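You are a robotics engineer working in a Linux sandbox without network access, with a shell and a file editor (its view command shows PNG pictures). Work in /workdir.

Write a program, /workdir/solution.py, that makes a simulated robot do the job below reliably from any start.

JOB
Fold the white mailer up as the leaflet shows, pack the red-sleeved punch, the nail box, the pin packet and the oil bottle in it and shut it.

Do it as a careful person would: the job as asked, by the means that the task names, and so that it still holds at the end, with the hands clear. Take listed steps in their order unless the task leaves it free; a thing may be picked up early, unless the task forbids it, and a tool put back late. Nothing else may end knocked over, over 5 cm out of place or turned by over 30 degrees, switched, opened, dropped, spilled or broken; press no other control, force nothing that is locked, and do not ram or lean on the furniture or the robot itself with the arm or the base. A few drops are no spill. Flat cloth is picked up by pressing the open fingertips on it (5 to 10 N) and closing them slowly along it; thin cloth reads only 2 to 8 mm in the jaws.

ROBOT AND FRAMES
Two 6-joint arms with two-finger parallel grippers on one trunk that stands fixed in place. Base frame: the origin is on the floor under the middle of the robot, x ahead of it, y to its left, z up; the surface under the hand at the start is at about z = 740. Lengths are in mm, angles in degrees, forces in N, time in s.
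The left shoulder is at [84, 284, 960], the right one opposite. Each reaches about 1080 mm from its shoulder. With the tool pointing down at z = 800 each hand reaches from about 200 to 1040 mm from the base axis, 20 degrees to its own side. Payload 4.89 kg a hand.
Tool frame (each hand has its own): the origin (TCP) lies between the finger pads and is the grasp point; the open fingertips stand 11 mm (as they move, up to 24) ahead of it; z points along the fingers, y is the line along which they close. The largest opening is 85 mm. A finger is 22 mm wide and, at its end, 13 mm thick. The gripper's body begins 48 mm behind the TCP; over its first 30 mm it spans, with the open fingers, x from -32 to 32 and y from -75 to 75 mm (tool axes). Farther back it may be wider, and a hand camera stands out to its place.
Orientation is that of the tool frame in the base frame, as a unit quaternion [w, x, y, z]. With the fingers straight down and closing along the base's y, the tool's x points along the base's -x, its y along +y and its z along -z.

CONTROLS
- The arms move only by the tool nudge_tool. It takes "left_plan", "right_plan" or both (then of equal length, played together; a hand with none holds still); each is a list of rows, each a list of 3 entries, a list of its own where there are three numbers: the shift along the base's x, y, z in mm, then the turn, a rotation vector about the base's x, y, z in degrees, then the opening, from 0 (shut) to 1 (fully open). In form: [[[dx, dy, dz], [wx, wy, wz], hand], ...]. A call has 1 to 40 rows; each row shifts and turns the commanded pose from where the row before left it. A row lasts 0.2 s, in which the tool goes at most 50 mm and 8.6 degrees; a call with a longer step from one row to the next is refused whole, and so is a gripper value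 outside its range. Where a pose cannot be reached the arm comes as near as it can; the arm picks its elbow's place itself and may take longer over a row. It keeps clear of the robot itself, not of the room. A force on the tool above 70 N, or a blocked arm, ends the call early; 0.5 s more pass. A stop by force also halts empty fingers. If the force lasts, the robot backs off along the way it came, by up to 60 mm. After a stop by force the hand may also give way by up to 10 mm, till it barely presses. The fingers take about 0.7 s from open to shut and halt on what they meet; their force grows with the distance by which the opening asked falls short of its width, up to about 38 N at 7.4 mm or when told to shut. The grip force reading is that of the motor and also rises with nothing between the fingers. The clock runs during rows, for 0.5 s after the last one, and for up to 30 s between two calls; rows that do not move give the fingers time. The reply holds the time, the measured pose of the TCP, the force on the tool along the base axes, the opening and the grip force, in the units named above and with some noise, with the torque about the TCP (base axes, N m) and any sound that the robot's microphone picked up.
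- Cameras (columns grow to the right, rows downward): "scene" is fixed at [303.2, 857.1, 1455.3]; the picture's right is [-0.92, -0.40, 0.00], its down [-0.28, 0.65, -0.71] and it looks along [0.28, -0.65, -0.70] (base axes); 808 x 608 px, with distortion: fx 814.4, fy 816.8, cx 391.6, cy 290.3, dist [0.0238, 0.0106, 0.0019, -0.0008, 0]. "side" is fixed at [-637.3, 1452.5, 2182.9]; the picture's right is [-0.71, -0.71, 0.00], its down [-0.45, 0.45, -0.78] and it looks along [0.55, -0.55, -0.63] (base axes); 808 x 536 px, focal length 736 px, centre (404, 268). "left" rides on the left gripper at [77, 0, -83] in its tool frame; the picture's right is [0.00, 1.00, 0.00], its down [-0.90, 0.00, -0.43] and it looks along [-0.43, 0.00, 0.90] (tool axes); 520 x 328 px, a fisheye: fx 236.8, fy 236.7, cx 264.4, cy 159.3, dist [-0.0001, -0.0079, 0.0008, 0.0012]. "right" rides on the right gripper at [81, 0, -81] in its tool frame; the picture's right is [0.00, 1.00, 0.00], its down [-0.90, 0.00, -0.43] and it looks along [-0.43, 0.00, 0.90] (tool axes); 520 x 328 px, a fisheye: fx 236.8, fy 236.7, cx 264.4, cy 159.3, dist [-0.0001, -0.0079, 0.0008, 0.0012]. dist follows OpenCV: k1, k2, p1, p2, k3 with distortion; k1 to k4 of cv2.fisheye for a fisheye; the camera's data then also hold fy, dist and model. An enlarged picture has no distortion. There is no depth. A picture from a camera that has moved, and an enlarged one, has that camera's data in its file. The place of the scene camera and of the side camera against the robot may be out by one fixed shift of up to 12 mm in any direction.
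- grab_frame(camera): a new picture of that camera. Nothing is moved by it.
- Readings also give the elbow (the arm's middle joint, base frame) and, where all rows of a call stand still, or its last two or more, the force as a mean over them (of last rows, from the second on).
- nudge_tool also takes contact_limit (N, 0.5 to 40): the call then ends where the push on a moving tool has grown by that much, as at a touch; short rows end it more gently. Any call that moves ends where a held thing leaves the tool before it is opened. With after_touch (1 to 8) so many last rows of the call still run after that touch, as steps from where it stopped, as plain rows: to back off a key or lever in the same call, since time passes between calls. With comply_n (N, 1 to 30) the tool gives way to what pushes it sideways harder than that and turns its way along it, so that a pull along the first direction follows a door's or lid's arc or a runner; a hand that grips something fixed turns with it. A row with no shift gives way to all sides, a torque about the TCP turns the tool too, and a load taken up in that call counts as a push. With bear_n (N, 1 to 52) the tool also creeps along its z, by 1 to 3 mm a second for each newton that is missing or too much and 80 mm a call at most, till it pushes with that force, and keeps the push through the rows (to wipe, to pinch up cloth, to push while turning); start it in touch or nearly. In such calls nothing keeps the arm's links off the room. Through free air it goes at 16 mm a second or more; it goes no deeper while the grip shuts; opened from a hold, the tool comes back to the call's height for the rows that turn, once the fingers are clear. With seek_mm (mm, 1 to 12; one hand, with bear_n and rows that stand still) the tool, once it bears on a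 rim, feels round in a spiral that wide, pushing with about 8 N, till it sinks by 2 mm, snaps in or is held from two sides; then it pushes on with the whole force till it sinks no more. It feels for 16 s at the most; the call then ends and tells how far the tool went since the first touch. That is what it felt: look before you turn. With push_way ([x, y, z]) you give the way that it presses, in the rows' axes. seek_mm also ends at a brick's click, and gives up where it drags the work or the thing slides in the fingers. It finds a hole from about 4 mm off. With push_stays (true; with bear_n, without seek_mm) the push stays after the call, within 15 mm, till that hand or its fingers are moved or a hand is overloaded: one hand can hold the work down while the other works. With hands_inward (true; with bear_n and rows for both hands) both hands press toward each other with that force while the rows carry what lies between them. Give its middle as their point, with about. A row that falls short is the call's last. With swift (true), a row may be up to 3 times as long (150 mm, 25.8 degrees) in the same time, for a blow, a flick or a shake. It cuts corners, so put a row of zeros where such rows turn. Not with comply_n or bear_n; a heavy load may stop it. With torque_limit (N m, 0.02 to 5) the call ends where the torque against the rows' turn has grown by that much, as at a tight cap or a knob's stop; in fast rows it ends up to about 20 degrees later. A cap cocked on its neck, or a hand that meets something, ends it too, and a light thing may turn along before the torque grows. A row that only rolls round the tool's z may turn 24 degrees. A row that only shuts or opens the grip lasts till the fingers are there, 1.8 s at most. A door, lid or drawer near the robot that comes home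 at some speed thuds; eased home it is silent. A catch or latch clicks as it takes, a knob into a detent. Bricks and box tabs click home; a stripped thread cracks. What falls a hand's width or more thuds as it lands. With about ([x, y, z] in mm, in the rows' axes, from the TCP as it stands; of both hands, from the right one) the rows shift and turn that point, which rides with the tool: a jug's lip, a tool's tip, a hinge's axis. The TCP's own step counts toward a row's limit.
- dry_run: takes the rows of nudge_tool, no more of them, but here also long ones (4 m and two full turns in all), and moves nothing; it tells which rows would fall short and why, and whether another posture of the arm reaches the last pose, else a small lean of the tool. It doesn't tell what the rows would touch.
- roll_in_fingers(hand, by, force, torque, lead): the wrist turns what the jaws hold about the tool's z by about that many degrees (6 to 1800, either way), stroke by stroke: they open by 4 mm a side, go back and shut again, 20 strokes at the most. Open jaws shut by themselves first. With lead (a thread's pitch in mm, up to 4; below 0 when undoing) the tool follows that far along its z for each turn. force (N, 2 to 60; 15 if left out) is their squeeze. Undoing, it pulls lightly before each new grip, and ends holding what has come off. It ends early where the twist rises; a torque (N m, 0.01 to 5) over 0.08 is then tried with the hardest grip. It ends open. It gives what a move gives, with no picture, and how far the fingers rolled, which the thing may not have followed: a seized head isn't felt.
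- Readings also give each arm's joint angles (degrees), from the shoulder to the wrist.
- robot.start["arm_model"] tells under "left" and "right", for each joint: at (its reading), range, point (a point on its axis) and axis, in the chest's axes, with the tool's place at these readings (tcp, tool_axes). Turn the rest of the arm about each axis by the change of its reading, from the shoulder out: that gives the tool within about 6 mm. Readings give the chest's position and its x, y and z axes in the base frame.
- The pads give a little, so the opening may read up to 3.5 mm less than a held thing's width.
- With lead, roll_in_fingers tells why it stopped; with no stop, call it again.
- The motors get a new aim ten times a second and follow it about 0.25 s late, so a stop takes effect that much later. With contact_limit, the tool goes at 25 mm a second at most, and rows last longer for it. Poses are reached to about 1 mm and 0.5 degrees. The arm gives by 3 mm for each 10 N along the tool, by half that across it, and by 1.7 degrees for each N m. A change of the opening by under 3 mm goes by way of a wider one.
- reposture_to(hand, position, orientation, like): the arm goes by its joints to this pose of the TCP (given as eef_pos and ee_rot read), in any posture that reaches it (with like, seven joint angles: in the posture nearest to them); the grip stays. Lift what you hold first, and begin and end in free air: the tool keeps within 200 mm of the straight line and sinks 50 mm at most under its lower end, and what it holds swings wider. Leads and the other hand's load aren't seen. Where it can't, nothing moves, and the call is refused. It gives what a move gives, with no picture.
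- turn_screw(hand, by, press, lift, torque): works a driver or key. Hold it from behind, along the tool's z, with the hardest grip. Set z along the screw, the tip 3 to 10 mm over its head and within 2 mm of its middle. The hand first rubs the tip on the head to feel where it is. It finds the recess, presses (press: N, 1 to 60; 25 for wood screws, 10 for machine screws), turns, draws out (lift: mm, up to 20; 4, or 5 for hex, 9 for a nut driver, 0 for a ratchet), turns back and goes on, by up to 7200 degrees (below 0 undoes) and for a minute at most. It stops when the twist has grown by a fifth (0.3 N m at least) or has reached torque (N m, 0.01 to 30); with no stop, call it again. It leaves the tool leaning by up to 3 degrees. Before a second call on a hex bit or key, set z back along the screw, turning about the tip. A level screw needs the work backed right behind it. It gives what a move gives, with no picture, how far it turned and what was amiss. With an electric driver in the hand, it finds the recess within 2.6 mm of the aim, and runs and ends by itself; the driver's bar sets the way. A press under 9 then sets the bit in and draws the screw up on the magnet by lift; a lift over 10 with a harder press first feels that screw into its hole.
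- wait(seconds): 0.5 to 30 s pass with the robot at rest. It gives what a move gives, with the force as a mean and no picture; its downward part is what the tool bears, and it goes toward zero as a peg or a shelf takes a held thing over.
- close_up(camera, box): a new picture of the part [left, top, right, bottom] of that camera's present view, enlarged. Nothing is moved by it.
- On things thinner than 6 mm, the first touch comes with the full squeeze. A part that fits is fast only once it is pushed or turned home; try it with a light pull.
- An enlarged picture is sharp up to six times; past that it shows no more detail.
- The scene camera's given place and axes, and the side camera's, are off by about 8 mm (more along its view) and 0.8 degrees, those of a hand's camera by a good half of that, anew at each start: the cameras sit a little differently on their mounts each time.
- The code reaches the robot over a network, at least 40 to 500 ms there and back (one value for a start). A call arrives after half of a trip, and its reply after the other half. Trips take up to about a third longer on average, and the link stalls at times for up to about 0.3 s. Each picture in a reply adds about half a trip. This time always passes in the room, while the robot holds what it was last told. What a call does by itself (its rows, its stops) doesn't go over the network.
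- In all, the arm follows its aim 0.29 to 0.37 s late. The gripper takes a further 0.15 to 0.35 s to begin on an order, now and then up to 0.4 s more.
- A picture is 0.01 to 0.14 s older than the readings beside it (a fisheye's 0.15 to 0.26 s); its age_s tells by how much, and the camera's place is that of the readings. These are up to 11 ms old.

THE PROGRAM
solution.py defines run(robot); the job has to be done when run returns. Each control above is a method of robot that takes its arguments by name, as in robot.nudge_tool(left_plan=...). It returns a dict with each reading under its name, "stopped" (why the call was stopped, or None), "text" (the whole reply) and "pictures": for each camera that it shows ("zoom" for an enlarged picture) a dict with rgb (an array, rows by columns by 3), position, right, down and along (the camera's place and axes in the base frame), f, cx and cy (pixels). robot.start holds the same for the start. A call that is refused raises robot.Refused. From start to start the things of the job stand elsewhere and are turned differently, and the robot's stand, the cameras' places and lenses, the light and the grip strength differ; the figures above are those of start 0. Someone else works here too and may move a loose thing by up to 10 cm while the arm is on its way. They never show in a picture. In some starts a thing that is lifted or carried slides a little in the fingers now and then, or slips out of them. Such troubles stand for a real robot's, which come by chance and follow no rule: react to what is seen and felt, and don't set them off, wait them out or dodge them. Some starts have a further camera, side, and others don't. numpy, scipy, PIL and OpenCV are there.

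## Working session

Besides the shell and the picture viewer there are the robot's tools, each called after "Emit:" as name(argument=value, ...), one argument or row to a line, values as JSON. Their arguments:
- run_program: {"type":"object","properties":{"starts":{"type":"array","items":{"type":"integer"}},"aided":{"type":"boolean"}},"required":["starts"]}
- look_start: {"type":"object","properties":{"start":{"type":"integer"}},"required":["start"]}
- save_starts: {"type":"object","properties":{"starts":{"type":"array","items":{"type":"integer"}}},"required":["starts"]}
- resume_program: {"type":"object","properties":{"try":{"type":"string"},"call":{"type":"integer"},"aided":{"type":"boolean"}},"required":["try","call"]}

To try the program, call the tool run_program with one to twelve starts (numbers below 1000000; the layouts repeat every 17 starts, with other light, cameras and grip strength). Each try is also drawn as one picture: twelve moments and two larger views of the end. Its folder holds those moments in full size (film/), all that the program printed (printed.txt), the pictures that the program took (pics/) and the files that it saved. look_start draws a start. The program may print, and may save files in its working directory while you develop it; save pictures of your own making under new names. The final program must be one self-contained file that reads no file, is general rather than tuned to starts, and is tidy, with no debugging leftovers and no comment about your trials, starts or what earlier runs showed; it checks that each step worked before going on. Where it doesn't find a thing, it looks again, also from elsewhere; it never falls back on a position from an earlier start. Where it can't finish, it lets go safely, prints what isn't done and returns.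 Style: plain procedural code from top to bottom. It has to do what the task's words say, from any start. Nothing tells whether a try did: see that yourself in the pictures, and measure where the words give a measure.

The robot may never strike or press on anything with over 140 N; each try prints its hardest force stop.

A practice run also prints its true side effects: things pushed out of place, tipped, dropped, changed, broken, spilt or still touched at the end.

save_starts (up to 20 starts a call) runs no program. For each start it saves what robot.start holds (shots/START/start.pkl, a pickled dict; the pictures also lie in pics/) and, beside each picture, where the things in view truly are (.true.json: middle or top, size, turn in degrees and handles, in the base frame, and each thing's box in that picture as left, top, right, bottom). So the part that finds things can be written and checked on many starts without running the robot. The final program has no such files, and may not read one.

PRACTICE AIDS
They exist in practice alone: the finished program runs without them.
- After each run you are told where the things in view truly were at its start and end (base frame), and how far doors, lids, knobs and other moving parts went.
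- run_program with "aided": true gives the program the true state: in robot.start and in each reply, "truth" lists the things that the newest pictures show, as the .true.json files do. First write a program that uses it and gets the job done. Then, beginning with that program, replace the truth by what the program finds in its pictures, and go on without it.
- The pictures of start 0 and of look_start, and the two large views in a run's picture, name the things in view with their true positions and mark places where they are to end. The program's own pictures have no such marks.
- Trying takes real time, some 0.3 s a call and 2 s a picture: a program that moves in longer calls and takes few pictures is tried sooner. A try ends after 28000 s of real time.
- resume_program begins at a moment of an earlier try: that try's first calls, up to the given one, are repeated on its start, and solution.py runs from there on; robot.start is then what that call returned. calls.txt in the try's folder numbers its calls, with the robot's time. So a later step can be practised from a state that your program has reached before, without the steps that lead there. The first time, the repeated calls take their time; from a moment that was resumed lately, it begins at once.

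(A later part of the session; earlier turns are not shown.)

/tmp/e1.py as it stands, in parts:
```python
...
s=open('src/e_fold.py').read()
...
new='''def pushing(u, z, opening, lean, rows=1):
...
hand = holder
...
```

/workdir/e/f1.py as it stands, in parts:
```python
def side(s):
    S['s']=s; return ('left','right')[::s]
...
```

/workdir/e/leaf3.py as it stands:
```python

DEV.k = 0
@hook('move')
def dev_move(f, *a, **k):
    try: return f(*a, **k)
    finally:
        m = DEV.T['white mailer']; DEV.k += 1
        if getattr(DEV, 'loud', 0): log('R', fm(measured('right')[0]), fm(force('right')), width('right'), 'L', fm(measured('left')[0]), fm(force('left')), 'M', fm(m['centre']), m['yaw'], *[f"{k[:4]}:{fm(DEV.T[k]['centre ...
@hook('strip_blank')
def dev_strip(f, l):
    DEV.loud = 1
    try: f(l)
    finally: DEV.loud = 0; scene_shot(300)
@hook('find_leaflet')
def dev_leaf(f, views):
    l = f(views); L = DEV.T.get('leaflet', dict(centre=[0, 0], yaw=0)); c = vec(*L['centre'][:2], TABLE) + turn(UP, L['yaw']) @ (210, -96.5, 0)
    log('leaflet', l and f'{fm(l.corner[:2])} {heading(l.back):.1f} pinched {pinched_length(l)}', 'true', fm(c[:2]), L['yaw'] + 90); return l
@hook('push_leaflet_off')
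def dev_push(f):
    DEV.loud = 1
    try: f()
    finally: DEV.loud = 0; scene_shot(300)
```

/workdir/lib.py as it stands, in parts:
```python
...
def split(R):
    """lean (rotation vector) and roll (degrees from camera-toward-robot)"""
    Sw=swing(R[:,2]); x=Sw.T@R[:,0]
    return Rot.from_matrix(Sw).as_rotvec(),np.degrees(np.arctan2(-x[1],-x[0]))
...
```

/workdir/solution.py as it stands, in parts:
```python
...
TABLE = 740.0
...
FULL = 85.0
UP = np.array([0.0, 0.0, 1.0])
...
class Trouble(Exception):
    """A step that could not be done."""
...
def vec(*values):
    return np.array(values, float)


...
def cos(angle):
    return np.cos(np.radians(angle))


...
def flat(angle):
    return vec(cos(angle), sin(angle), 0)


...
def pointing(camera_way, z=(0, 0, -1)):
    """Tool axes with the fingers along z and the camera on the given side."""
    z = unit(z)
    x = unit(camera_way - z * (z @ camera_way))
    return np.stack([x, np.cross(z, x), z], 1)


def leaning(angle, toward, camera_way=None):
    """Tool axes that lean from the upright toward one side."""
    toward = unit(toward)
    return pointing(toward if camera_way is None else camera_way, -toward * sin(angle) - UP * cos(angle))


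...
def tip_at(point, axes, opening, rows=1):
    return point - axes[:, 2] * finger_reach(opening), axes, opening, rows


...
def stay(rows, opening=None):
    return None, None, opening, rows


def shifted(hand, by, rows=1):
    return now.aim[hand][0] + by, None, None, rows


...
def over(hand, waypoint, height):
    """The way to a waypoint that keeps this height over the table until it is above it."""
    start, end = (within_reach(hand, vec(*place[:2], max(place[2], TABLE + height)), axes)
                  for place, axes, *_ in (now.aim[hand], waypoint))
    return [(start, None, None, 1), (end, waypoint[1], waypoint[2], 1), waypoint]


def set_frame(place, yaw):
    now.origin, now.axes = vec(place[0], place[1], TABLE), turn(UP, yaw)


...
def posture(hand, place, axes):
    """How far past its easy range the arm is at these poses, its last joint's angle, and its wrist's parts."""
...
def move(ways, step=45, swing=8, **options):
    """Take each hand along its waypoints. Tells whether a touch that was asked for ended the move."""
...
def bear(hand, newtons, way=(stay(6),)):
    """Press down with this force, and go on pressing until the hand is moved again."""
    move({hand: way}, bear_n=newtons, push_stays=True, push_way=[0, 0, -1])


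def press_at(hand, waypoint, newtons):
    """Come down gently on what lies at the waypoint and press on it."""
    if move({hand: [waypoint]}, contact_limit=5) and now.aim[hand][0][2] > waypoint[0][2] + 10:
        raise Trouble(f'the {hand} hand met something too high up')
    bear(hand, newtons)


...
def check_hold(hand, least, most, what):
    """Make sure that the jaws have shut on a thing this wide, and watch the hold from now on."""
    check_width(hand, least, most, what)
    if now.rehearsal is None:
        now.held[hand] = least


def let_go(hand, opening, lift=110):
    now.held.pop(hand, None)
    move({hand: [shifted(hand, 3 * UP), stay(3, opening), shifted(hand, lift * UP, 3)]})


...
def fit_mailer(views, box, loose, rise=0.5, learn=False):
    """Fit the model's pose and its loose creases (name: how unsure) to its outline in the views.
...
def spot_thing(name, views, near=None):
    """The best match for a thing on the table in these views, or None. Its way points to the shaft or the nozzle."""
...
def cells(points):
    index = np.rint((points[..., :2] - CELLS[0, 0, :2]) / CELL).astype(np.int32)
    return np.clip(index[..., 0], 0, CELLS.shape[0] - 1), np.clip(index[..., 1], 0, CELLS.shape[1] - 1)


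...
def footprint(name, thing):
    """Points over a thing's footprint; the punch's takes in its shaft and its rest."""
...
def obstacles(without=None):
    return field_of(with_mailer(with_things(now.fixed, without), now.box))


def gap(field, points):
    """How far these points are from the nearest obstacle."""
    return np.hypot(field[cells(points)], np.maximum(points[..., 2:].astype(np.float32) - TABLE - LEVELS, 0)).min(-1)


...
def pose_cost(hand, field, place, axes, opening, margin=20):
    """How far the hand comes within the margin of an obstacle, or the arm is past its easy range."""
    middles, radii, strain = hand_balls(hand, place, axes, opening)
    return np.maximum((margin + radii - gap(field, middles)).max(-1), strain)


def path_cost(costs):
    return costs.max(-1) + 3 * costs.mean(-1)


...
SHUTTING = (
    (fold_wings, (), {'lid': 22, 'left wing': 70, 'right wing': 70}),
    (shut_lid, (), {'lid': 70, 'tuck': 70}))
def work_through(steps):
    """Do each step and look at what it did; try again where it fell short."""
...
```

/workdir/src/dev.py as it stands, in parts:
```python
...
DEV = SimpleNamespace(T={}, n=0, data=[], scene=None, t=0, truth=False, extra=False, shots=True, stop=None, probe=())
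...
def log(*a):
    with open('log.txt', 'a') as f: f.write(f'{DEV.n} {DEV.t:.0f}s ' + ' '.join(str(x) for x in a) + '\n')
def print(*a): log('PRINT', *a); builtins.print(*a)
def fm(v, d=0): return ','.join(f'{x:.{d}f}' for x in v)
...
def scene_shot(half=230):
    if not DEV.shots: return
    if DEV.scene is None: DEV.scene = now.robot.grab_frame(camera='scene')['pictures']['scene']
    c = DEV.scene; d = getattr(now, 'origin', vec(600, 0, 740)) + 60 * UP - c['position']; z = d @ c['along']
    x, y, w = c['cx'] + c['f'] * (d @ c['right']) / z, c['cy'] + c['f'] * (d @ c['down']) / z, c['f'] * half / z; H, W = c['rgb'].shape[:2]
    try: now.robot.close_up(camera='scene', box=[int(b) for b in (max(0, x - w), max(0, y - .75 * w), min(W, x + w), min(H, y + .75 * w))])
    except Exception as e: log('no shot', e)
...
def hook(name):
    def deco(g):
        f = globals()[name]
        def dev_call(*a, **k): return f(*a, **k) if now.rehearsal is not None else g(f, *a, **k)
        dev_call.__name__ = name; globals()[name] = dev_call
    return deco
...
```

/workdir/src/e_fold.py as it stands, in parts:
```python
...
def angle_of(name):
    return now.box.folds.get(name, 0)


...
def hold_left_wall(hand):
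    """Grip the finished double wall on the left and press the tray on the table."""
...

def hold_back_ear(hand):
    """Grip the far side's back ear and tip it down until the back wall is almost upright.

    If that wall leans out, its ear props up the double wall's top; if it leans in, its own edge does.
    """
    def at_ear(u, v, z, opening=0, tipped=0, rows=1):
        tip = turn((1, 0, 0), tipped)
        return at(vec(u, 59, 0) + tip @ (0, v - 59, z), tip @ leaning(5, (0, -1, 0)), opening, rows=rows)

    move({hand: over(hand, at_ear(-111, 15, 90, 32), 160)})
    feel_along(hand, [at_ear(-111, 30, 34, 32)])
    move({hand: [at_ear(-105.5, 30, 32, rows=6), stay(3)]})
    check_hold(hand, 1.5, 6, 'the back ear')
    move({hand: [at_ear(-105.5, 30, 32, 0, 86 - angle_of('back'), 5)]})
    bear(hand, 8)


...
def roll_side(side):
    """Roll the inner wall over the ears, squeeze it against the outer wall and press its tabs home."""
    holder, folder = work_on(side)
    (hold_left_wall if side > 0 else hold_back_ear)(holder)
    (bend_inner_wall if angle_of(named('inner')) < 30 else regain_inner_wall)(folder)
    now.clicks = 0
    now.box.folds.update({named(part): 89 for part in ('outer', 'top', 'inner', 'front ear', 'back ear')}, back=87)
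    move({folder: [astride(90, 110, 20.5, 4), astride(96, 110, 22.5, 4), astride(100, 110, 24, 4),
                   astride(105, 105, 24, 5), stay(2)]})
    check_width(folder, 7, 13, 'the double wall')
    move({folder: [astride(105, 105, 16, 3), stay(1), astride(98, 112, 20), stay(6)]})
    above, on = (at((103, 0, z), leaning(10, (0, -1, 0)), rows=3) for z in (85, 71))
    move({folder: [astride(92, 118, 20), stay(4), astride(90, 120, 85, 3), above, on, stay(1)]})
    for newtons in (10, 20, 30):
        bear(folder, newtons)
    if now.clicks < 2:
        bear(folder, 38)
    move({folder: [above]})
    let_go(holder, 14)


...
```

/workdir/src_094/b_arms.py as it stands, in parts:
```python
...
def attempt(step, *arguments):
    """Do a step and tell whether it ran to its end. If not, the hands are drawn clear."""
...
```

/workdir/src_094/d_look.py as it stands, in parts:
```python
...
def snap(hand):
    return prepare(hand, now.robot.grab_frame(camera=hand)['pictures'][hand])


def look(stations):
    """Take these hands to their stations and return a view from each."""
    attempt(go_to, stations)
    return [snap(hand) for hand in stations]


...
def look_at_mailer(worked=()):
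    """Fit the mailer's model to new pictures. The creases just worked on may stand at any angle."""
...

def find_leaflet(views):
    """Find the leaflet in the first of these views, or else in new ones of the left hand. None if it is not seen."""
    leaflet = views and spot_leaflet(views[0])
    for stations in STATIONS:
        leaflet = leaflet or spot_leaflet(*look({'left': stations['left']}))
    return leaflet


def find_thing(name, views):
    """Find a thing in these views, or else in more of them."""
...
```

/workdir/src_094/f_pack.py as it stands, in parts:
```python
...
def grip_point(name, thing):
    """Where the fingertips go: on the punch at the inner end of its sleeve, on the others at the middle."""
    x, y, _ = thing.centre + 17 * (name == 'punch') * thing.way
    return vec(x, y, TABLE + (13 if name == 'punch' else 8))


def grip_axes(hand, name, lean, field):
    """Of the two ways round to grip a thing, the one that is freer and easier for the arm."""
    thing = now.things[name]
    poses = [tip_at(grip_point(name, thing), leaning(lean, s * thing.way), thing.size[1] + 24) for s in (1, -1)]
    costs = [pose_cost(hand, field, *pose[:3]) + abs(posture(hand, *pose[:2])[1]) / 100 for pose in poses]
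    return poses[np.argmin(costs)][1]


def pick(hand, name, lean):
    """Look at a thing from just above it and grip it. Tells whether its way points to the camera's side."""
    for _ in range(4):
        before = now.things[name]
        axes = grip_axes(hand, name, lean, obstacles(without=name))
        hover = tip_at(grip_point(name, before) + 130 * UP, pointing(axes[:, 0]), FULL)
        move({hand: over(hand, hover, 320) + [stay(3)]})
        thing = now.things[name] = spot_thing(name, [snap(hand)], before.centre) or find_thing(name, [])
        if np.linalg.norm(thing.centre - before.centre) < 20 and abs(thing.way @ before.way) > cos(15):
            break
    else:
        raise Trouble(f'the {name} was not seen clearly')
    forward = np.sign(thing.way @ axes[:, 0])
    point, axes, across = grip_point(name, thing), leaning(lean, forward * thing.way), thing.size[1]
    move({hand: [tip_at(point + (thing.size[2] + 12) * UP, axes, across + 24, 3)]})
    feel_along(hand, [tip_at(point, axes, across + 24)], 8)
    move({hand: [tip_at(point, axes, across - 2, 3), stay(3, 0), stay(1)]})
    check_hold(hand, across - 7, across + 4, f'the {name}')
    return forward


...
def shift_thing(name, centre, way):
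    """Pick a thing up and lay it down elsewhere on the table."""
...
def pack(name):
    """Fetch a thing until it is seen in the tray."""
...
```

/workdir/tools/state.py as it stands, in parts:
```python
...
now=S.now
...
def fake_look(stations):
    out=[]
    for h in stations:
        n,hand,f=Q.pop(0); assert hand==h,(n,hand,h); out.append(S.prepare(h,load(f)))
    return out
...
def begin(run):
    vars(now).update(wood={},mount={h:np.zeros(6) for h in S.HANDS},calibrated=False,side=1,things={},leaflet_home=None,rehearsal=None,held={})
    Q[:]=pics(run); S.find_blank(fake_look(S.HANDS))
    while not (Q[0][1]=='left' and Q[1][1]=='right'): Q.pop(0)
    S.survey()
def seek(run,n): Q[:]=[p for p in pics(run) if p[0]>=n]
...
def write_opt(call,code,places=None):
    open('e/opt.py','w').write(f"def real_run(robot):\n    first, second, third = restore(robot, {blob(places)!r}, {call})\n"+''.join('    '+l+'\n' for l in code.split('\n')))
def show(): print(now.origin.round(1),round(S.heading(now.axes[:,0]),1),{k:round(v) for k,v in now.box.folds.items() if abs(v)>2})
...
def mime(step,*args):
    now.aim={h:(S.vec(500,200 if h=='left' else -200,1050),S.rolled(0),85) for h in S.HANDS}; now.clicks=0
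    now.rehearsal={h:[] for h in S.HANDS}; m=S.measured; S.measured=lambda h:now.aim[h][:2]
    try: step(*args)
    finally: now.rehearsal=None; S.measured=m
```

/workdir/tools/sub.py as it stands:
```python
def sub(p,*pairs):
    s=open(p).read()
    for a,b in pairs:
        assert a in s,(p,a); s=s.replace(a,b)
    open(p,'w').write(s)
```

```bash
cd /workdir; cp -r src src_111; cat > /tmp/p.py <<'E'
exec(open('tools/sub.py').read())
sub('src/f_pack.py',
('''def pick(hand, name, lean):
    """Look at a thing from just above it and grip it. Tells whether its way points to the camera's side."""
    for _ in range(4):
        before = now.things[name]
        axes = grip_axes(hand, name, lean, obstacles(without=name))
        hover = tip_at(grip_point(name, before) + 130 * UP, pointing(axes[:, 0]), FULL)
        move({hand: over(hand, hover, 320) + [stay(3)]})
        thing = now.things[name] = spot_thing(name, [snap(hand)], before.centre) or find_thing(name, [])
        if np.linalg.norm(thing.centre - before.centre) < 20 and abs(thing.way @ before.way) > cos(15):
            break
    else:
        raise Trouble(f'the {name} was not seen clearly')
    forward = np.sign(thing.way @ axes[:, 0])
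    point, axes, across = grip_point(name, thing), leaning(lean, forward * thing.way), thing.size[1]
''','''def look_from_above(hand, name, lean, field):
    """Follow a thing until it is seen to lie still under the hand. Returns the tool's axes for gripping it."""
    for _ in range(4):
        before, axes = now.things[name], grip_axes(hand, name, lean, field)
        hover = tip_at(grip_point(name, before) + 130 * UP, pointing(axes[:, 0]), FULL)
        move({hand: over(hand, hover, 320) + [stay(3)]})
        thing = now.things[name] = spot_thing(name, [snap(hand)], before.centre) or find_thing(name, [])
        if np.linalg.norm(thing.centre - before.centre) < 20 and abs(thing.way @ before.way) > cos(15):
            return leaning(lean, np.sign(thing.way @ axes[:, 0]) * thing.way)
    raise Trouble(f'the {name} was not seen clearly')


def drag_clear(hand, name, grip, field):
    """Press the shut fingers on a thing and draw it along the table to where this grip has room."""
    thing, (place, grip_turn, opening) = now.things[name], grip
    shifts = np.array([length * flat(way) for way in range(0, 360, 15) for length in (40, 70, 100)])
    swept = footprint(name, thing) + np.linspace(0.2, 1, 5)[:, None, None] * shifts[:, None, None]
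    costs = (pose_cost(hand, field, place + shifts, grip_turn, opening) + np.linalg.norm(shifts, axis=1) / 20
             + path_cost(np.maximum(25 - gap(field, swept).min(-1), 0))
             + 3 * np.maximum(25 - now.inland[cells(swept)].min((1, 2)), 0))
    shift, top = shifts[costs.argmin()], vec(*thing.centre[:2], TABLE + thing.size[2])
    axes = min(map(rolled, range(0, 360, 15)), key=lambda axes: abs(posture(hand, top, axes)[1]) / 100
               + pose_cost(hand, field, *tip_at(top, axes, 0)[:3]))
    move({hand: over(hand, tip_at(top + 60 * UP, axes, 0), 160)})
    press_at(hand, tip_at(top - 2 * UP, axes, 0), 5)
    bear(hand, 5, [shifted(hand, shift, 15), stay(1)])
    let_go(hand, 0)
    thing.centre = thing.centre + shift


def pick(hand, name, lean):
    """Grip a thing; a small one that is hemmed in is first drawn clear. Tells if it points to the camera's side."""
    field = obstacles(without=name)
    for drags_left in (2, 1, 0):
        axes = look_from_above(hand, name, lean, field)
        thing = now.things[name]
        point, across = grip_point(name, thing), thing.size[1]
        grip = tip_at(point, axes, across + 24)[:3]
        if name == 'punch' or not drags_left or pose_cost(hand, field, *grip, 0) < 4:
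            break
        drag_clear(hand, name, grip, field)
'''),
('''    check_hold(hand, across - 7, across + 4, f'the {name}')
    return forward
''','''    check_hold(hand, across - 7, across + 4, f'the {name}')
    return np.sign(thing.way @ axes[:, 0])
'''))
sub('src/e_fold.py',
('''def hold_back_ear(hand):
    """Grip the far side's back ear and tip it down until the back wall is almost upright.
''','''def hold_back_ear(hand, other):
    """Grip the far side's back ear and tip it down until the other hand sees the back wall almost upright.
'''),
('''    move({hand: [at_ear(-105.5, 30, 32, 0, 86 - angle_of('back'), 5)]})
    bear(hand, 8)
''','''    tipped, angle = 0, angle_of('back')
    for _ in range(3):
        tipped = min(tipped + 86 - angle, 18)
        move({hand: [at_ear(-105.5, 30, 32, 0, tipped, 5)]})
        bear(hand, 8)
        angle = glance_at_back(other)
        if angle is None or angle > 84:
            break
'''),
('''    (hold_left_wall if side > 0 else hold_back_ear)(holder)
''','''    if side > 0:
        hold_left_wall(holder)
    else:
        hold_back_ear(holder, folder)
'''))
sub('src/d_look.py',
('''def find_leaflet(views):''','''def glance_at_back(hand):
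    """The back wall's angle as this hand sees it from where it is. None if it is not seen clearly."""
    if now.rehearsal is not None:
        return None
    box = SimpleNamespace(origin=now.origin, axes=now.axes, folds=dict(now.box.folds, back=84))
    share, _ = fit_mailer([snap(hand)], box, {'back': 8, 'lid': 2})
    return box.folds['back'] if share > 0.7 else None


def find_leaflet(views):'''))
E
python3 /tmp/p.py; ./mk2; awk 'length>120' solution.py
cat > /tmp/s87.py <<'E'
import sys; sys.path.insert(0,'tools')
from state import *
R='094_start87'; begin(R)
S.set_frame((586,14),-90)
for step,a,least in S.FIRST_FOLDS+S.LAST_FOLDS: mime(step,*a)
seek(R,255); S.look_at_mailer(); show()
seek(R,296); v=S.look_at_mailer(); show()
del now.things['punch'],now.things['nail box']
for n in now.things: now.things[n]=S.spot_thing(n,v+fake_look.__globals__['S'].look.__call__({}) ) or now.things[n]; print(n,now.things[n].centre)
seek(R,302); v=S.look(S.HANDS)+S.look(S.HANDS)
for n in now.things: now.things[n]=S.spot_thing(n,v) or now.things[n]; print(n,now.things[n].centre)
n='pin packet'; f=S.obstacles(without=n); ax=S.grip_axes('left',n,18,f); t=now.things[n]
print(S.pose_cost('left',f,*S.tip_at(S.grip_point(n,t),ax,t.size[1]+24)[:3],0))
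write_opt(260,"""DEV.shots=True
def near_wall(name, du, v, way):
    shift_thing(name, now.origin + now.axes @ (-200, v, 0), way)
    thing = now.things[name]; look_from_above('left', name, 0, obstacles(without=name)); thing = now.things[name]
    top = vec(*thing.centre[:2], TABLE + thing.size[2]); axes = pointing(-now.axes[:, 0])
    move({'left': over('left', tip_at(top + 60 * UP, axes, 0), 160)})
    press_at('left', tip_at(top - 2 * UP, axes, 0), 5)
    shift = (now.origin + now.axes @ (du, v, 0) - top) * (1, 1, 0)
    bear('left', 5, [shifted('left', shift, 15), stay(1)]); let_go('left', 0); thing.centre = thing.centre + shift
    look_at_mailer(); scene_shot()
pack('pin packet')
near_wall('oil bottle', -127, 15, now.axes[:, 1])
pack('oil bottle')
work_through(SHUTTING)""")
E
python3 /tmp/s87.py && ./mk2 src/dev.py e/opt.py
```

```text
1824 solution.py
[586.8  29.  740. ] -89.8 {'back': 87, 'front': 83, 'right front ear': 89, 'right back ear': 89, 'left front ear': 89, 'left back ear': 89, 'left outer': 90, 'right outer': 90, 'left top': 89, 'left inner': 89, 'right top': 89, 'right inner': 89}
[584.6  29.3 740. ] -89.9 {'back': 87, 'front': 81, 'right front ear': 89, 'right back ear': 89, 'left front ear': 89, 'left back ear': 89, 'left outer': 90, 'right outer': 90, 'left top': 89, 'left inner': 89, 'right top': 89, 'right inner': 89}
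pin packet [577.05677776 202.24271475 749.        ]
oil bottle [476.63094983 251.47430342 749.        ]
pin packet [606.94474115 175.66936931 749.        ]
oil bottle [476.63094983 251.47430342 749.        ]
16.0
1984 solution.py
```

Emit:
resume_program(
  try="094_start87",
  call=260,
  aided=true,
)

```text
start 87: the program ran to its end; ended at 812 s after 30 calls; force stops 2, the hardest at 81 N; side effects: none; picture: runs/112_start87/film.png
truly, at the start (base frame, mm): white mailer middle [568.0, -81.0, 741.0], turned -38.0 degrees; red-sleeved punch middle [537.0, -304.0, 762.0], turned -52.0 degrees; white mailer inside top [571.0, -78.0, 743.0], turned -38.0 degrees; nail box middle [597.0, 319.0, 751.0], turned 25.0 degrees; pin packet middle [578.0, 204.0, 749.0], turned -97.0 degrees; oil bottle middle [486.0, 246.0, 749.0], turned -30.0 degrees; white mailer right front ear middle [618.0, -231.0, 741.0], turned to -0.0 degrees (shut 90.0, open 0.0); white mailer right outer wall middle [678.0, -166.0, 741.0], turned to -0.0 degrees (shut 90.0, open 0.0); white mailer right wall top middle [705.0, -187.0, 741.0], turned to 0.0 degrees (shut 90.0, open 0.0); white mailer right inner wall middle [731.0, -208.0, 741.0], turned to 0.0 degrees (shut 90.0, open 0.0); white mailer left lid wing middle [584.0, 133.0, 741.0], turned to 0.0 degrees (shut 90.0, open 0.0); punch rest middle [538.0, -304.0, 745.0], turned -52.0 degrees; white mailer left back ear middle [519.0, 69.0, 741.0], turned to 0.0 degrees (shut 90.0, open 0.0); white mailer right back ear middle [726.0, -92.0, 741.0], turned to 0.0 degrees (shut 90.0, open 0.0); white mailer front wall middle [514.0, -151.0, 741.0], turned to 0.0 degrees (shut 90.0, open 0.0); white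 mailer left inner wall middle [406.0, 46.0, 741.0], turned to 0.0 degrees (shut 90.0, open 0.0)
truly, at the end (base frame, mm): white mailer middle [585.0, -103.0, 742.0], turned -32.0 degrees; red-sleeved punch middle [516.0, -343.0, 761.0], turned -48.0 degrees; white mailer inside top [588.0, -100.0, 743.0], turned -32.0 degrees; nail box middle [640.0, 360.0, 751.0], turned 90.0 degrees; pin packet middle [610.0, 36.0, 752.0], turned 0.0 degrees; oil bottle middle [489.0, 263.0, 749.0], turned 24.0 degrees; white mailer front wall middle [539.0, -179.0, 742.0], turned to 0.0 degrees (shut 90.0, open 0.0); white mailer left lid wing middle [577.0, 111.0, 742.0], turned to 0.1 degrees (shut 90.0, open 0.0); white mailer right front ear middle [651.0, -247.0, 742.0], turned to 0.0 degrees (shut 90.0, open 0.0); white mailer right outer wall middle [704.0, -176.0, 742.0], turned to 0.0 degrees (shut 90.0, open 0.0); white mailer back wall middle [632.0, -27.0, 741.0], turned to -0.0 degrees (shut 90.0, open 0.0); white mailer left front ear middle [428.0, -110.0, 742.0], turned to 0.0 degrees (shut 90.0, open 0.0); white mailer left outer wall middle [467.0, -30.0, 742.0], turned to 0.3 degrees (shut 90.0, open 0.0); white mailer right wall top middle [733.0, -194.0, 742.0], turned to -0.0 degrees (shut 90.0, open 0.0); white mailer tuck flap middle [722.0, 120.0, 742.0], turned to 0.0 degrees (shut 90.0, open 0.0); white mailer right back ear middle [743.0, -97.0, 742.0], turned to 0.1 degrees (shut 90.0, open 0.0)
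truly, parts that move: white mailer right front ear turns from 90 (shut) to 0 (open) degrees: -0 at the start, -0 to -0 on the way, -0 at the end; white mailer right outer wall turns from 90 (shut) to 0 (open) degrees: -0 at the start, -0 to -0 on the way, -0 at the end; white mailer right wall top turns from 90 (shut) to 0 (open) degrees: 0 at the start, 0 to 0 on the way, 0 at the end; white mailer right inner wall turns from 90 (shut) to 0 (open) degrees: 0 at the start, 0 to 0 on the way, 0 at the end; white mailer left lid wing turns from 90 (shut) to 0 (open) degrees: 0 at the start, 0 to 0 on the way, 0 at the end; white mailer left back ear turns from 90 (shut) to 0 (open) degrees: 0 at the start, 0 to 0 on the way, 0 at the end; white mailer right back ear turns from 90 (shut) to 0 (open) degrees: 0 at the start, 0 to 0 on the way, 0 at the end; white mailer front wall turns from 90 (shut) to 0 (open) degrees: 0 at the start, 0 to 0 on the way, 0 at the end
STOP the mailer was not seen clearly
```

```bash
cd /workdir; cat > e/hem.py <<'E'

def near_wall(name, du, v, way):
    shift_thing(name, now.origin + now.axes @ (-205, v, 0), way)
    look_from_above('left', name, 0, obstacles(without=name)); thing = now.things[name]
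    top = vec(*thing.centre[:2], TABLE + thing.size[2]); axes = pointing(-now.axes[:, 0])
    move({'left': over('left', tip_at(top + 60 * UP, axes, 0), 160)})
    press_at('left', tip_at(top - 2 * UP, axes, 0), 5)
    shift = (now.origin + now.axes @ (du, v, 0) - top) * (1, 1, 0)
    bear('left', 5, [shifted('left', shift, 15), stay(1)]); let_go('left', 0); thing.centre = thing.centre + shift
    look_at_mailer(); scene_shot()
    T = DEV.T.get(name); log('near wall', name, fm(now.axes.T @ (T['centre'] - now.origin)), T['yaw'])
@hook('pack')
def dev_pack(f, name):
    k = int(now.robot.start['right_eef_pos'][0] * 10) % 2
    if name != 'punch':
        du, v, a = {'nail box': ((-133, 15, 90), (-147, 20, 50)), 'pin packet': ((-139, 35, 70), (-129, 10, 90)), 'oil bottle': ((-127, 10, 90), (-137, 25, -105))}[name][k]
        attempt(near_wall, name, du, v, now.axes @ flat(a))
    f(name)
@hook('drag_clear')
def dev_drag(f, hand, name, grip, field):
    c = now.things[name].centre; f(hand, name, grip, field); log('drag', name, fm(now.axes.T @ (c - now.origin)), '->', fm(now.axes.T @ (now.things[name].centre - now.origin)))
@hook('glance_at_back')
def dev_glance(f, hand):
    a = f(hand); log('glance', a, 'true', DEV.T['back wall']['now'], DEV.fits); DEV.fits = []; return a
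E
./mk2 src/dev.py e/leaf3.py e/hem.py; cat lg; cat sm
```

```text
2014 solution.py
#!/bin/bash
n=${1:-$(ls /workdir/runs | tail -1 | cut -c1-3)}
for d in /workdir/runs/${n}*; do echo $(basename $d) $(date +%H:%M); cat $d/log.txt | cut -c1-${2:-230}; tail -5 $d/printed.txt 2>/dev/null| cut -c1-300; done
#!/bin/bash
# short summary of runs: only unusual lines
cd /workdir; for d in runs/$1*; do echo "== $d"; grep -E "PRINT|\*|NONE|False|Traceback|Error" $d/log.txt | grep -v "heard: click" | grep -v "[0-9]  hardest press" | cut -c1-${2:-170}; grep -c "heard: click" $d/log.txt | tr '\n' ' '; echo "clicks; looks $(grep -c ' look at' $d/log.txt); $(grep ' look at' $d/log.txt | tail -1 | cut -c1-150)"; done
```

Emit:
run_program(
  starts=[935,939],
  aided=true,
)

```text
start 935: the program ran to its end; ended at 1051 s after 382 calls; force stops 0; side effects: none; picture: runs/113_start935/film.png
truly, at the start (base frame, mm): white mailer middle [538.0, 71.0, 741.0], turned -113.0 degrees; red-sleeved punch middle [611.0, -285.0, 762.0], turned 160.0 degrees; white mailer inside top [542.0, 69.0, 743.0], turned -113.0 degrees; nail box middle [792.0, 189.0, 751.0], turned 33.0 degrees; pin packet middle [483.0, 318.0, 749.0], turned -45.0 degrees; oil bottle middle [539.0, 434.0, 749.0], turned -44.0 degrees; leaflet middle [796.0, 475.0, 873.0], turned -84.0 degrees; white mailer right back ear middle [568.0, -84.0, 741.0], turned to 0.0 degrees (shut 90.0, open 0.0); white mailer right wall top middle [471.0, -88.0, 741.0], turned to 0.0 degrees (shut 90.0, open 0.0); white mailer right outer wall middle [484.0, -57.0, 741.0], turned to -0.0 degrees (shut 90.0, open 0.0); white mailer right inner wall middle [458.0, -119.0, 741.0], turned to 0.0 degrees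 (shut 90.0, open 0.0); white mailer right lid wing middle [656.0, -109.0, 741.0], turned to 0.0 degrees (shut 90.0, open 0.0); white mailer back wall middle [621.0, 36.0, 741.0], turned to -0.0 degrees (shut 90.0, open 0.0); white mailer right front ear middle [406.0, -16.0, 741.0], turned to -0.0 degrees (shut 90.0, open 0.0); punch rest middle [610.0, -286.0, 745.0], turned 160.0 degrees; white mailer lid middle [702.0, 2.0, 741.0], turned to -0.0 degrees (shut 90.0, open 0.0)
truly, at the end (base frame, mm): white mailer middle [598.0, 21.0, 741.0], turned -92.0 degrees; red-sleeved punch middle [560.0, 16.0, 759.0], turned -91.0 degrees; white mailer inside top [602.0, 21.0, 743.0], turned -92.0 degrees; nail box middle [617.0, 85.0, 754.0], turned -2.0 degrees; pin packet middle [619.0, 34.0, 752.0], turned -3.0 degrees; oil bottle middle [613.0, -22.0, 752.0], turned -1.0 degrees; white mailer right wall top middle [594.0, -84.0, 802.0], turned to 93.8 degrees (shut 90.0, open 0.0); white mailer left wall top middle [601.0, 126.0, 802.0], turned to 93.7 degrees (shut 90.0, open 0.0); white mailer left front ear middle [566.0, 127.0, 773.0], turned to 89.5 degrees (shut 90.0, open 0.0); white mailer right lid wing middle [594.0, -76.0, 778.0], turned to 89.0 degrees (shut 90.0, open 0.0); white mailer left lid wing middle [601.0, 118.0, 778.0], turned to 89.0 degrees (shut 90.0, open 0.0); white mailer right front ear middle [559.0, -83.0, 773.0], turned to 89.5 degrees (shut 90.0, open 0.0); white mailer right outer wall middle [594.0, -87.0, 772.0], turned to 89.6 degrees (shut 90.0, open 0.0); white mailer left outer wall middle [601.0, 130.0, 772.0], turned to 89.6 degrees (shut 90.0, open 0.0); white mailer right inner wall middle [594.0, -80.0, 772.0], turned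 to 85.5 degrees (shut 90.0, open 0.0); white mailer left inner wall middle [601.0, 122.0, 772.0], turned to 85.7 degrees (shut 90.0, open 0.0)
truly, parts that move: white mailer right back ear turns from 90 (shut) to 0 (open) degrees: 0 at the start, 0 to 0 on the way, 0 at the end; white mailer right wall top turns from 90 (shut) to 0 (open) degrees: 0 at the start, 0 to 0 on the way, 0 at the end; white mailer right outer wall turns from 90 (shut) to 0 (open) degrees: -0 at the start, -0 to -0 on the way, 0 at the end; white mailer right inner wall turns from 90 (shut) to 0 (open) degrees: 0 at the start, 0 to 0 on the way, 0 at the end; white mailer right lid wing turns from 90 (shut) to 0 (open) degrees: 0 at the start, 0 to 0 on the way, 0 at the end; white mailer back wall turns from 90 (shut) to 0 (open) degrees: -0 at the start, -0 to -0 on the way, 0 at the end; white mailer right front ear turns from 90 (shut) to 0 (open) degrees: -0 at the start, -0 to -0 on the way, 0 at the end; white mailer lid turns from 90 (shut) to 0 (open) degrees: -0 at the start, -0 to -0 on the way, -0 at the end
fetch: the left hand met something too high up
fetch: the left hand met something too high up
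fetch: the left hand met something too high up
near_wall: the left hand lost its hold
The mailer is folded, packed and shut.

start 939: the program ran to its end; ended at 1019 s after 361 calls; force stops 0; side effects: none; picture: runs/113_start939/film.png
truly, at the start (base frame, mm): white mailer middle [575.0, -139.0, 741.0], turned -86.0 degrees; red-sleeved punch middle [576.0, -459.0, 762.0], turned -48.0 degrees; white mailer inside top [579.0, -139.0, 743.0], turned -86.0 degrees; nail box middle [560.0, 330.0, 751.0], turned -100.0 degrees; pin packet middle [723.0, 122.0, 749.0], turned 125.0 degrees; oil bottle middle [718.0, 273.0, 749.0], turned 101.0 degrees; white mailer right outer wall middle [586.0, -278.0, 741.0], turned to -0.0 degrees (shut 90.0, open 0.0); white mailer right wall top middle [589.0, -312.0, 741.0], turned to 0.0 degrees (shut 90.0, open 0.0); leaflet middle [887.0, 364.0, 873.0], turned -89.0 degrees; white mailer right inner wall middle [591.0, -345.0, 741.0], turned to 0.0 degrees (shut 90.0, open 0.0); white mailer right back ear middle [673.0, -263.0, 741.0], turned to 0.0 degrees (shut 90.0, open 0.0); white mailer right front ear middle [497.0, -277.0, 741.0], turned to -0.0 degrees (shut 90.0, open 0.0); white mailer back wall middle [665.0, -132.0, 741.0], turned to -0.0 degrees (shut 90.0, open 0.0); white mailer right lid wing middle [762.0, -245.0, 741.0], turned to 0.0 degrees (shut 90.0, open 0.0); punch rest middle [577.0, -458.0, 745.0], turned -48.0 degrees; white mailer front wall middle [486.0, -146.0, 741.0], turned to 0.0 degrees (shut 90.0, open 0.0)
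truly, at the end (base frame, mm): white mailer middle [590.0, 20.0, 741.0], turned -95.0 degrees; red-sleeved punch middle [553.0, 26.0, 759.0], turned 85.0 degrees; white mailer inside top [594.0, 20.0, 743.0], turned -95.0 degrees; nail box middle [612.0, 83.0, 754.0], turned 175.0 degrees; pin packet middle [614.0, 33.0, 752.0], turned 175.0 degrees; oil bottle middle [603.0, -21.0, 752.0], turned 175.0 degrees; white mailer right wall top middle [581.0, -85.0, 802.0], turned to 94.8 degrees (shut 90.0, open 0.0); white mailer left wall top middle [599.0, 125.0, 802.0], turned to 93.8 degrees (shut 90.0, open 0.0); white mailer right lid wing middle [582.0, -77.0, 778.0], turned to 88.0 degrees (shut 90.0, open 0.0); white mailer left front ear middle [564.0, 128.0, 773.0], turned to 89.5 degrees (shut 90.0, open 0.0); white mailer right front ear middle [546.0, -82.0, 773.0], turned to 89.5 degrees (shut 90.0, open 0.0); white mailer right outer wall middle [581.0, -88.0, 772.0], turned to 89.6 degrees (shut 90.0, open 0.0); white mailer left lid wing middle [598.0, 117.0, 778.0], turned to 89.0 degrees (shut 90.0, open 0.0); white mailer right inner wall middle [581.0, -82.0, 772.0], turned to 85.4 degrees (shut 90.0, open 0.0); white mailer left outer wall middle [599.0, 128.0, 772.0], turned to 89.6 degrees (shut 90.0, open 0.0); white mailer left inner wall middle [599.0, 121.0, 772.0], turned to 85.6 degrees (shut 90.0, open 0.0)
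truly, parts that move: white mailer right outer wall turns from 90 (shut) to 0 (open) degrees: -0 at the start, -0 to -0 on the way, 0 at the end; white mailer right wall top turns from 90 (shut) to 0 (open) degrees: 0 at the start, 0 to 0 on the way, 0 at the end; white mailer right inner wall turns from 90 (shut) to 0 (open) degrees: 0 at the start, 0 to 0 on the way, 0 at the end; white mailer right back ear turns from 90 (shut) to 0 (open) degrees: 0 at the start, 0 to 0 on the way, 0 at the end; white mailer right front ear turns from 90 (shut) to 0 (open) degrees: -0 at the start, -0 to -0 on the way, 0 at the end; white mailer back wall turns from 90 (shut) to 0 (open) degrees: -0 at the start, -0 to -0 on the way, 0 at the end; white mailer right lid wing turns from 90 (shut) to 0 (open) degrees: 0 at the start, 0 to 0 on the way, 0 at the end; white mailer front wall turns from 90 (shut) to 0 (open) degrees: 0 at the start, 0 to 0 on the way, 0 at the end
near_wall: the left hand missed the nail box
fetch: the left hand met something too high up
fetch: the left hand met something too high up
fetch: the left hand met something too high up
fetch: the left hand met something too high up
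near_wall: the left hand lost its hold
The mailer is folded, packed and shut.
```

```bash
cd /workdir; for d in runs/113*; do echo == $d; grep -E "glance|PRINT|near wall|drag|in tray|spot|shift|\* " $d/log.txt | grep -v "heard: click" | cut -c1-170 | awk '$1>90' ; done
```

```text
== runs/113_start935
164 518s glance 85.3424322673107 true 84.6 ['[0.94 0.9]']
213 660s   spot punch 640,-296 m1.4 h32 err -3.9,0.0 -1
225 693s in tray punch True 6,-31,18 y-90.0 t45
225 693s shift nail box 610,234 -40
227 698s   spot nail box 654,343 m1.5 h22 err 1.8,-0.8 1
236 716s   spot nail box 612,232 m1.5 h22 err 3.4,-1.7 -180
238 722s    * press_at:275 row 2 (left hand): the force on the tool changed by as much as was as
246 735s near wall nail box -157,18,11 -40.0
248 740s   spot nail box 614,184 m1.8 h22 err 3.4,0.4 -180
260 766s in tray nail box True -34,19,14 y-1.0 t0
260 766s shift pin packet 603,232 -1
262 771s   spot pin packet 485,315 m2.0 h18 err 3.3,-0.9 179
271 790s   spot pin packet 603,230 m1.9 h18 err 2.5,-2.0 -180
273 797s    * press_at:275 row 2 (left hand): the force on the tool changed by as much as was as
280 810s near wall pin packet -138,9,9 -1.0
282 814s   spot pin packet 602,162 m1.8 h18 err 0.6,0.2 -180
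284 820s    * press_at:275 row 2 (left hand): the force on the tool changed by as much as was as
284 820s PRINT fetch: the left hand met something too high up
289 827s in tray pin packet False -137,8,9 y-1.0 t0
291 830s   spot pin packet 602,162 m2.1 h18 err 1.5,-0.3 -180
293 836s    * press_at:275 row 2 (left hand): the force on the tool changed by as much as was as
293 836s PRINT fetch: the left hand met something too high up
298 843s in tray pin packet False -137,8,9 y-1.0 t0
300 846s   spot pin packet 603,161 m2.0 h18 err 2.4,-1.2 179
302 852s    * press_at:275 row 2 (left hand): the force on the tool changed by as much as was as
302 852s PRINT fetch: the left hand met something too high up
307 859s in tray pin packet False -137,8,9 y-1.0 t0
309 863s   spot pin packet 603,161 m2.0 h18 err 1.6,-1.1 179
314 878s drag pin packet -136,10,9 -> -232,-18,9
316 882s   spot pin packet 578,253 m1.5 h18 err 2.1,-2.6 -180
330 909s in tray pin packet True -6,23,12 y-1.0 t0
330 909s shift oil bottle 619,230 164
332 915s   spot oil bottle 522,449 m3.3 h18 err 2.4,-1.4 1
336 925s    * carry_thing:1165 row 17 (left hand): the held thing left the tool; the commanded pose 
336 925s PRINT near_wall: the left hand lost its hold
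340 934s   spot oil bottle NONE
340 934s   spot oil bottle NONE
343 939s   spot oil bottle NONE
348 947s   spot oil bottle 592,316 m2.9 h18 err 1.1,-0.1 0
360 972s in tray oil bottle True 41,21,12 y-1.0 t0
382 1051s PRINT The mailer is folded, packed and shut.
== runs/113_start939
150 482s glance 85.71998096744286 true 85.1 ['[0.97 0.9]']
188 597s   spot punch 557,-437 m1.3 h32 err -1.5,0.5 0
200 632s in tray punch True -1,-33,18 y88.0 t15
200 632s shift nail box 613,230 -42
202 636s   spot nail box 564,388 m1.7 h22 err -3.3,1.0 -1
205 642s PRINT near_wall: the left hand missed the nail box
210 650s   spot nail box 560,484 m3.2 h22 err -1.1,-2.2 -1
212 654s   spot nail box 561,482 m1.8 h22 err -1.8,0.5 -179
224 680s in tray nail box True -31,19,14 y178.0 t0
224 680s shift pin packet 602,230 -2
226 685s   spot pin packet 657,346 m1.9 h18 err -2.2,-1.9 -1
235 705s   spot pin packet 602,229 m2.0 h18 err -1.6,0.8 -1
237 713s    * press_at:275 row 2 (left hand): the force on the tool changed by as much as was as
244 726s near wall pin packet -139,8,9 178.0
246 731s   spot pin packet 600,163 m2.5 h18 err -0.6,-0.9 -1
248 736s    * press_at:275 row 2 (left hand): the force on the tool changed by as much as was as
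248 736s PRINT fetch: the left hand met something too high up
253 743s in tray pin packet False -140,9,9 y178.0 t0
255 747s   spot pin packet 601,163 m2.2 h18 err -1.7,-0.8 0
257 752s    * press_at:275 row 2 (left hand): the force on the tool changed by as much as was as
257 752s PRINT fetch: the left hand met something too high up
262 759s in tray pin packet False -139,7,9 y178.0 t0
264 763s   spot pin packet 601,163 m2.2 h18 err -2.4,-0.6 -1
266 768s    * press_at:275 row 2 (left hand): the force on the tool changed by as much as was as
266 768s PRINT fetch: the left hand met something too high up
271 775s in tray pin packet False -139,6,9 y178.0 t0
273 779s   spot pin packet 600,163 m2.4 h18 err -1.3,-1.0 -1
275 784s    * press_at:275 row 2 (left hand): the force on the tool changed by as much as was as
275 784s PRINT fetch: the left hand met something too high up
280 791s in tray pin packet False -140,7,9 y178.0 t0
282 795s   spot pin packet 601,162 m2.4 h18 err -1.5,-0.5 -1
284 802s    * press_at:275 row 2 (left hand): the force on the tool changed by as much as was as
287 810s drag pin packet -140,8,9 -> -240,3,9
289 815s   spot pin packet 600,261 m2.0 h18 err -1.3,-0.4 0
295 831s    * set_down:1170 row 2 (left hand): the force on the tool changed by as much as was as
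303 844s in tray pin packet True -6,25,12 y177.0 t0
303 844s shift oil bottle 621,226 162
305 849s   spot oil bottle 719,263 m2.9 h18 err -0.2,1.3 0
309 859s    * carry_thing:1165 row 10 (left hand): the held thing left the tool; the commanded pose 
309 859s PRINT near_wall: the left hand lost its hold
313 867s   spot oil bottle 703,257 m2.5 h18 err -0.8,-0.3 -2
315 871s   spot oil bottle 700,257 m2.9 h18 err -1.3,2.0 0
327 900s in tray oil bottle True 40,19,12 y177.0 t0
361 1019s PRINT The mailer is folded, packed and shut.
```

```bash
cd /workdir; grep -E "^(282|283|284|285|292|293|301|302|310|311|312|313|314) " runs/113_start935/trace.txt | cut -c1-150; grep -E "^(247|248|256|257|283|284|285|286) " runs/113_start939/trace.txt | cut -c1-150; ls runs/113_start935/pics | grep zoom.png | tr '\n' ' '; ls runs/113_start939/pics | grep zoom.png | tr '\n' ' '; cat tools/res.py
```

```text
283 drag_clear:1129 |L -138,10,78 w0.0 F0,1,0 |r 186,-36,293 w85.4 F1,1,0 M-1,-0,1 y-91 t0 fr86 ba87 lfe90 lbe90 lo90 lt91 li89
284 press_at:275 |L -140,11,35 w0.0 F-1,1,2 |r 186,-36,293 w85.4 F-1,0,0 M-1,-0,1 y-91 t0 fr86 ba87 lfe90 lbe90 lo90 lt91 li89
292 drag_clear:1129 |L -136,11,80 w0.3 F-0,-1,-0 |r 192,-39,294 w85.4 F-0,-0,0 M-1,-1,1 y-91 t0 fr86 ba87 lfe90 lbe90 lo90 lt91 li89
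293 press_at:275 |L -137,9,36 w0.3 F-1,-1,1 |r 192,-38,293 w85.4 F-1,1,-0 M-1,-1,1 y-91 t0 fr86 ba87 lfe90 lbe90 lo90 lt91 li89
301 drag_clear:1129 |L -134,9,78 w0.0 F1,-0,1 |r 190,-39,294 w85.4 F-0,-0,-0 M-1,-1,1 y-91 t0 fr86 ba87 lfe90 lbe90 lo90 lt91 li89
302 press_at:275 |L -136,10,34 w0.0 F-1,0,-0 |r 190,-39,293 w85.4 F1,1,-0 M-1,-1,1 y-91 t0 fr86 ba87 lfe90 lbe90 lo90 lt91 li89
310 drag_clear:1129 |L -138,9,78 w0.0 F0,-0,-0 |r 190,-37,294 w85.4 F0,-0,0 M-1,-1,1 y-91 t0 fr86 ba87 lfe90 lbe90 lo90 lt90 li89
311 press_at:275 |L -137,8,18 w0.0 F-1,1,1 |r 190,-37,294 w85.4 F0,-1,-0 M0,-1,1 y-91 t0 fr86 ba87 lfe90 lbe90 lo90 lt90 li89
312 bear:270 |L -137,8,18 w0.0 F-1,-0,5 |r 190,-37,294 w85.4 F1,-0,-0 M0,-1,1 y-91 t0 fr86 ba87 lfe90 lbe90 lo90 lt90 li89
313 bear:270 |L -231,-19,18 w0.0 F1,0,6 |r 190,-37,294 w85.4 F0,-0,0 M0,-1,1 y-91 t0 fr86 ba87 lfe90 lbe90 lo90 lt90 li90
314 let_go:294 |L -236,-21,126 w0.0 F-0,-0,0 |r 190,-37,294 w85.4 F0,0,-1 M0,-1,1 y-91 t0 lfe90 lbe90 lo90 lt90 li90 rt93
247 drag_clear:1129 |L -139,9,77 w0.2 F0,0,0 |r 189,-33,294 w85.3 F-0,-0,0 M1,-1,1 y-93 t0 fr86 ba90 lfe90 lbe90 lo90 lt92 li88
248 press_at:275 |L -141,11,52 w0.2 F0,-1,0 |r 189,-33,294 w85.3 F-1,-1,0 M1,-1,1 y-93 t0 fr86 ba90 li-2 lfe90 lbe90 lo90 lt92 li88
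256 drag_clear:1129 |L -139,10,76 w0.0 F-0,0,0 |r 191,-27,295 w85.3 F0,0,-1 M-0,1,1 y-93 t0 fr86 ba90 lfe90 lbe90 lo90 lt92 li88
257 press_at:275 |L -139,8,51 w0.0 F1,-1,0 |r 191,-27,295 w85.3 F-1,1,0 M-0,1,1 y-93 t0 fr86 ba90 lfe90 lbe90 lo90 lt92 li88
283 drag_clear:1129 |L -141,9,75 w0.0 F0,0,0 |r 190,-29,295 w85.3 F0,-0,-0 M-0,1,1 y-93 t0 fr86 ba90 lfe90 lbe90 lo90 lt92 li88
284 press_at:275 |L -140,9,17 w0.0 F1,-0,-0 |r 190,-29,295 w85.3 F-0,-1,0 M-0,1,1 y-93 t0 fr86 ba90 lfe90 lbe90 lo90 lt92 li88
285 bear:270 |L -141,9,17 w0.0 F-0,-2,5 |r 190,-29,295 w85.3 F0,0,-0 M-0,1,1 y-93 t0 fr86 ba90 lfe90 lbe90 lw-2 lo90 lt92 li88
286 bear:270 |L -239,4,18 w0.0 F3,-0,5 |r 190,-29,295 w85.3 F-0,-1,0 M-0,1,1 y-93 t0 fr86 ba90 lfe90 lbe90 lo90 lt92 li88
292_zoom.png 327_zoom.png 333_zoom.png 342_zoom.png 351_zoom.png 387_zoom.png 249_zoom.png 288_zoom.png 293_zoom.png 302_zoom.png 312_zoom.png 321_zoom.png 357_zoom.png """res.py RUN CALL 'code' -> e/opt.py that resumes with the state kept last at or before CALL+8"""
import sys,glob,pickle,base64,zlib
run,call,code=sys.argv[1],int(sys.argv[2]),sys.argv[3]
S=[]
with open(glob.glob(f'runs/{run}*/states.pkl')[0],'rb') as f:
    while True:
        try: S.append(pickle.load(f))
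        except EOFError: break
n,b=[s for s in S if s[0]<=call+8][-1]; print('state of call',n,[s[0] for s in S])
open('e/opt.py','w').write(f"def real_run(robot):\n    first, second, third = restore(robot, {base64.b85encode(b)!r}, {call})\n"+''.join('    '+l+'\n' for l in code.split('\n')))
```

```bash
cd /workdir; python3 - <<'E'
from PIL import Image
fs=['113_start935/327','113_start935/333','113_start935/342','113_start939/288','113_start939/293','113_start939/302']
ims=[Image.open(f'runs/{f.split("/")[0]}/pics/{f.split("/")[1]}_zoom.png').convert('RGB').resize((520,390)) for f in fs]
M=Image.new('RGB',(1560,780))
for i,im in enumerate(ims): M.paste(im,(i%3*520,i//3*390))
M.save('v/s.png')
E
```

```text
(no output)
```

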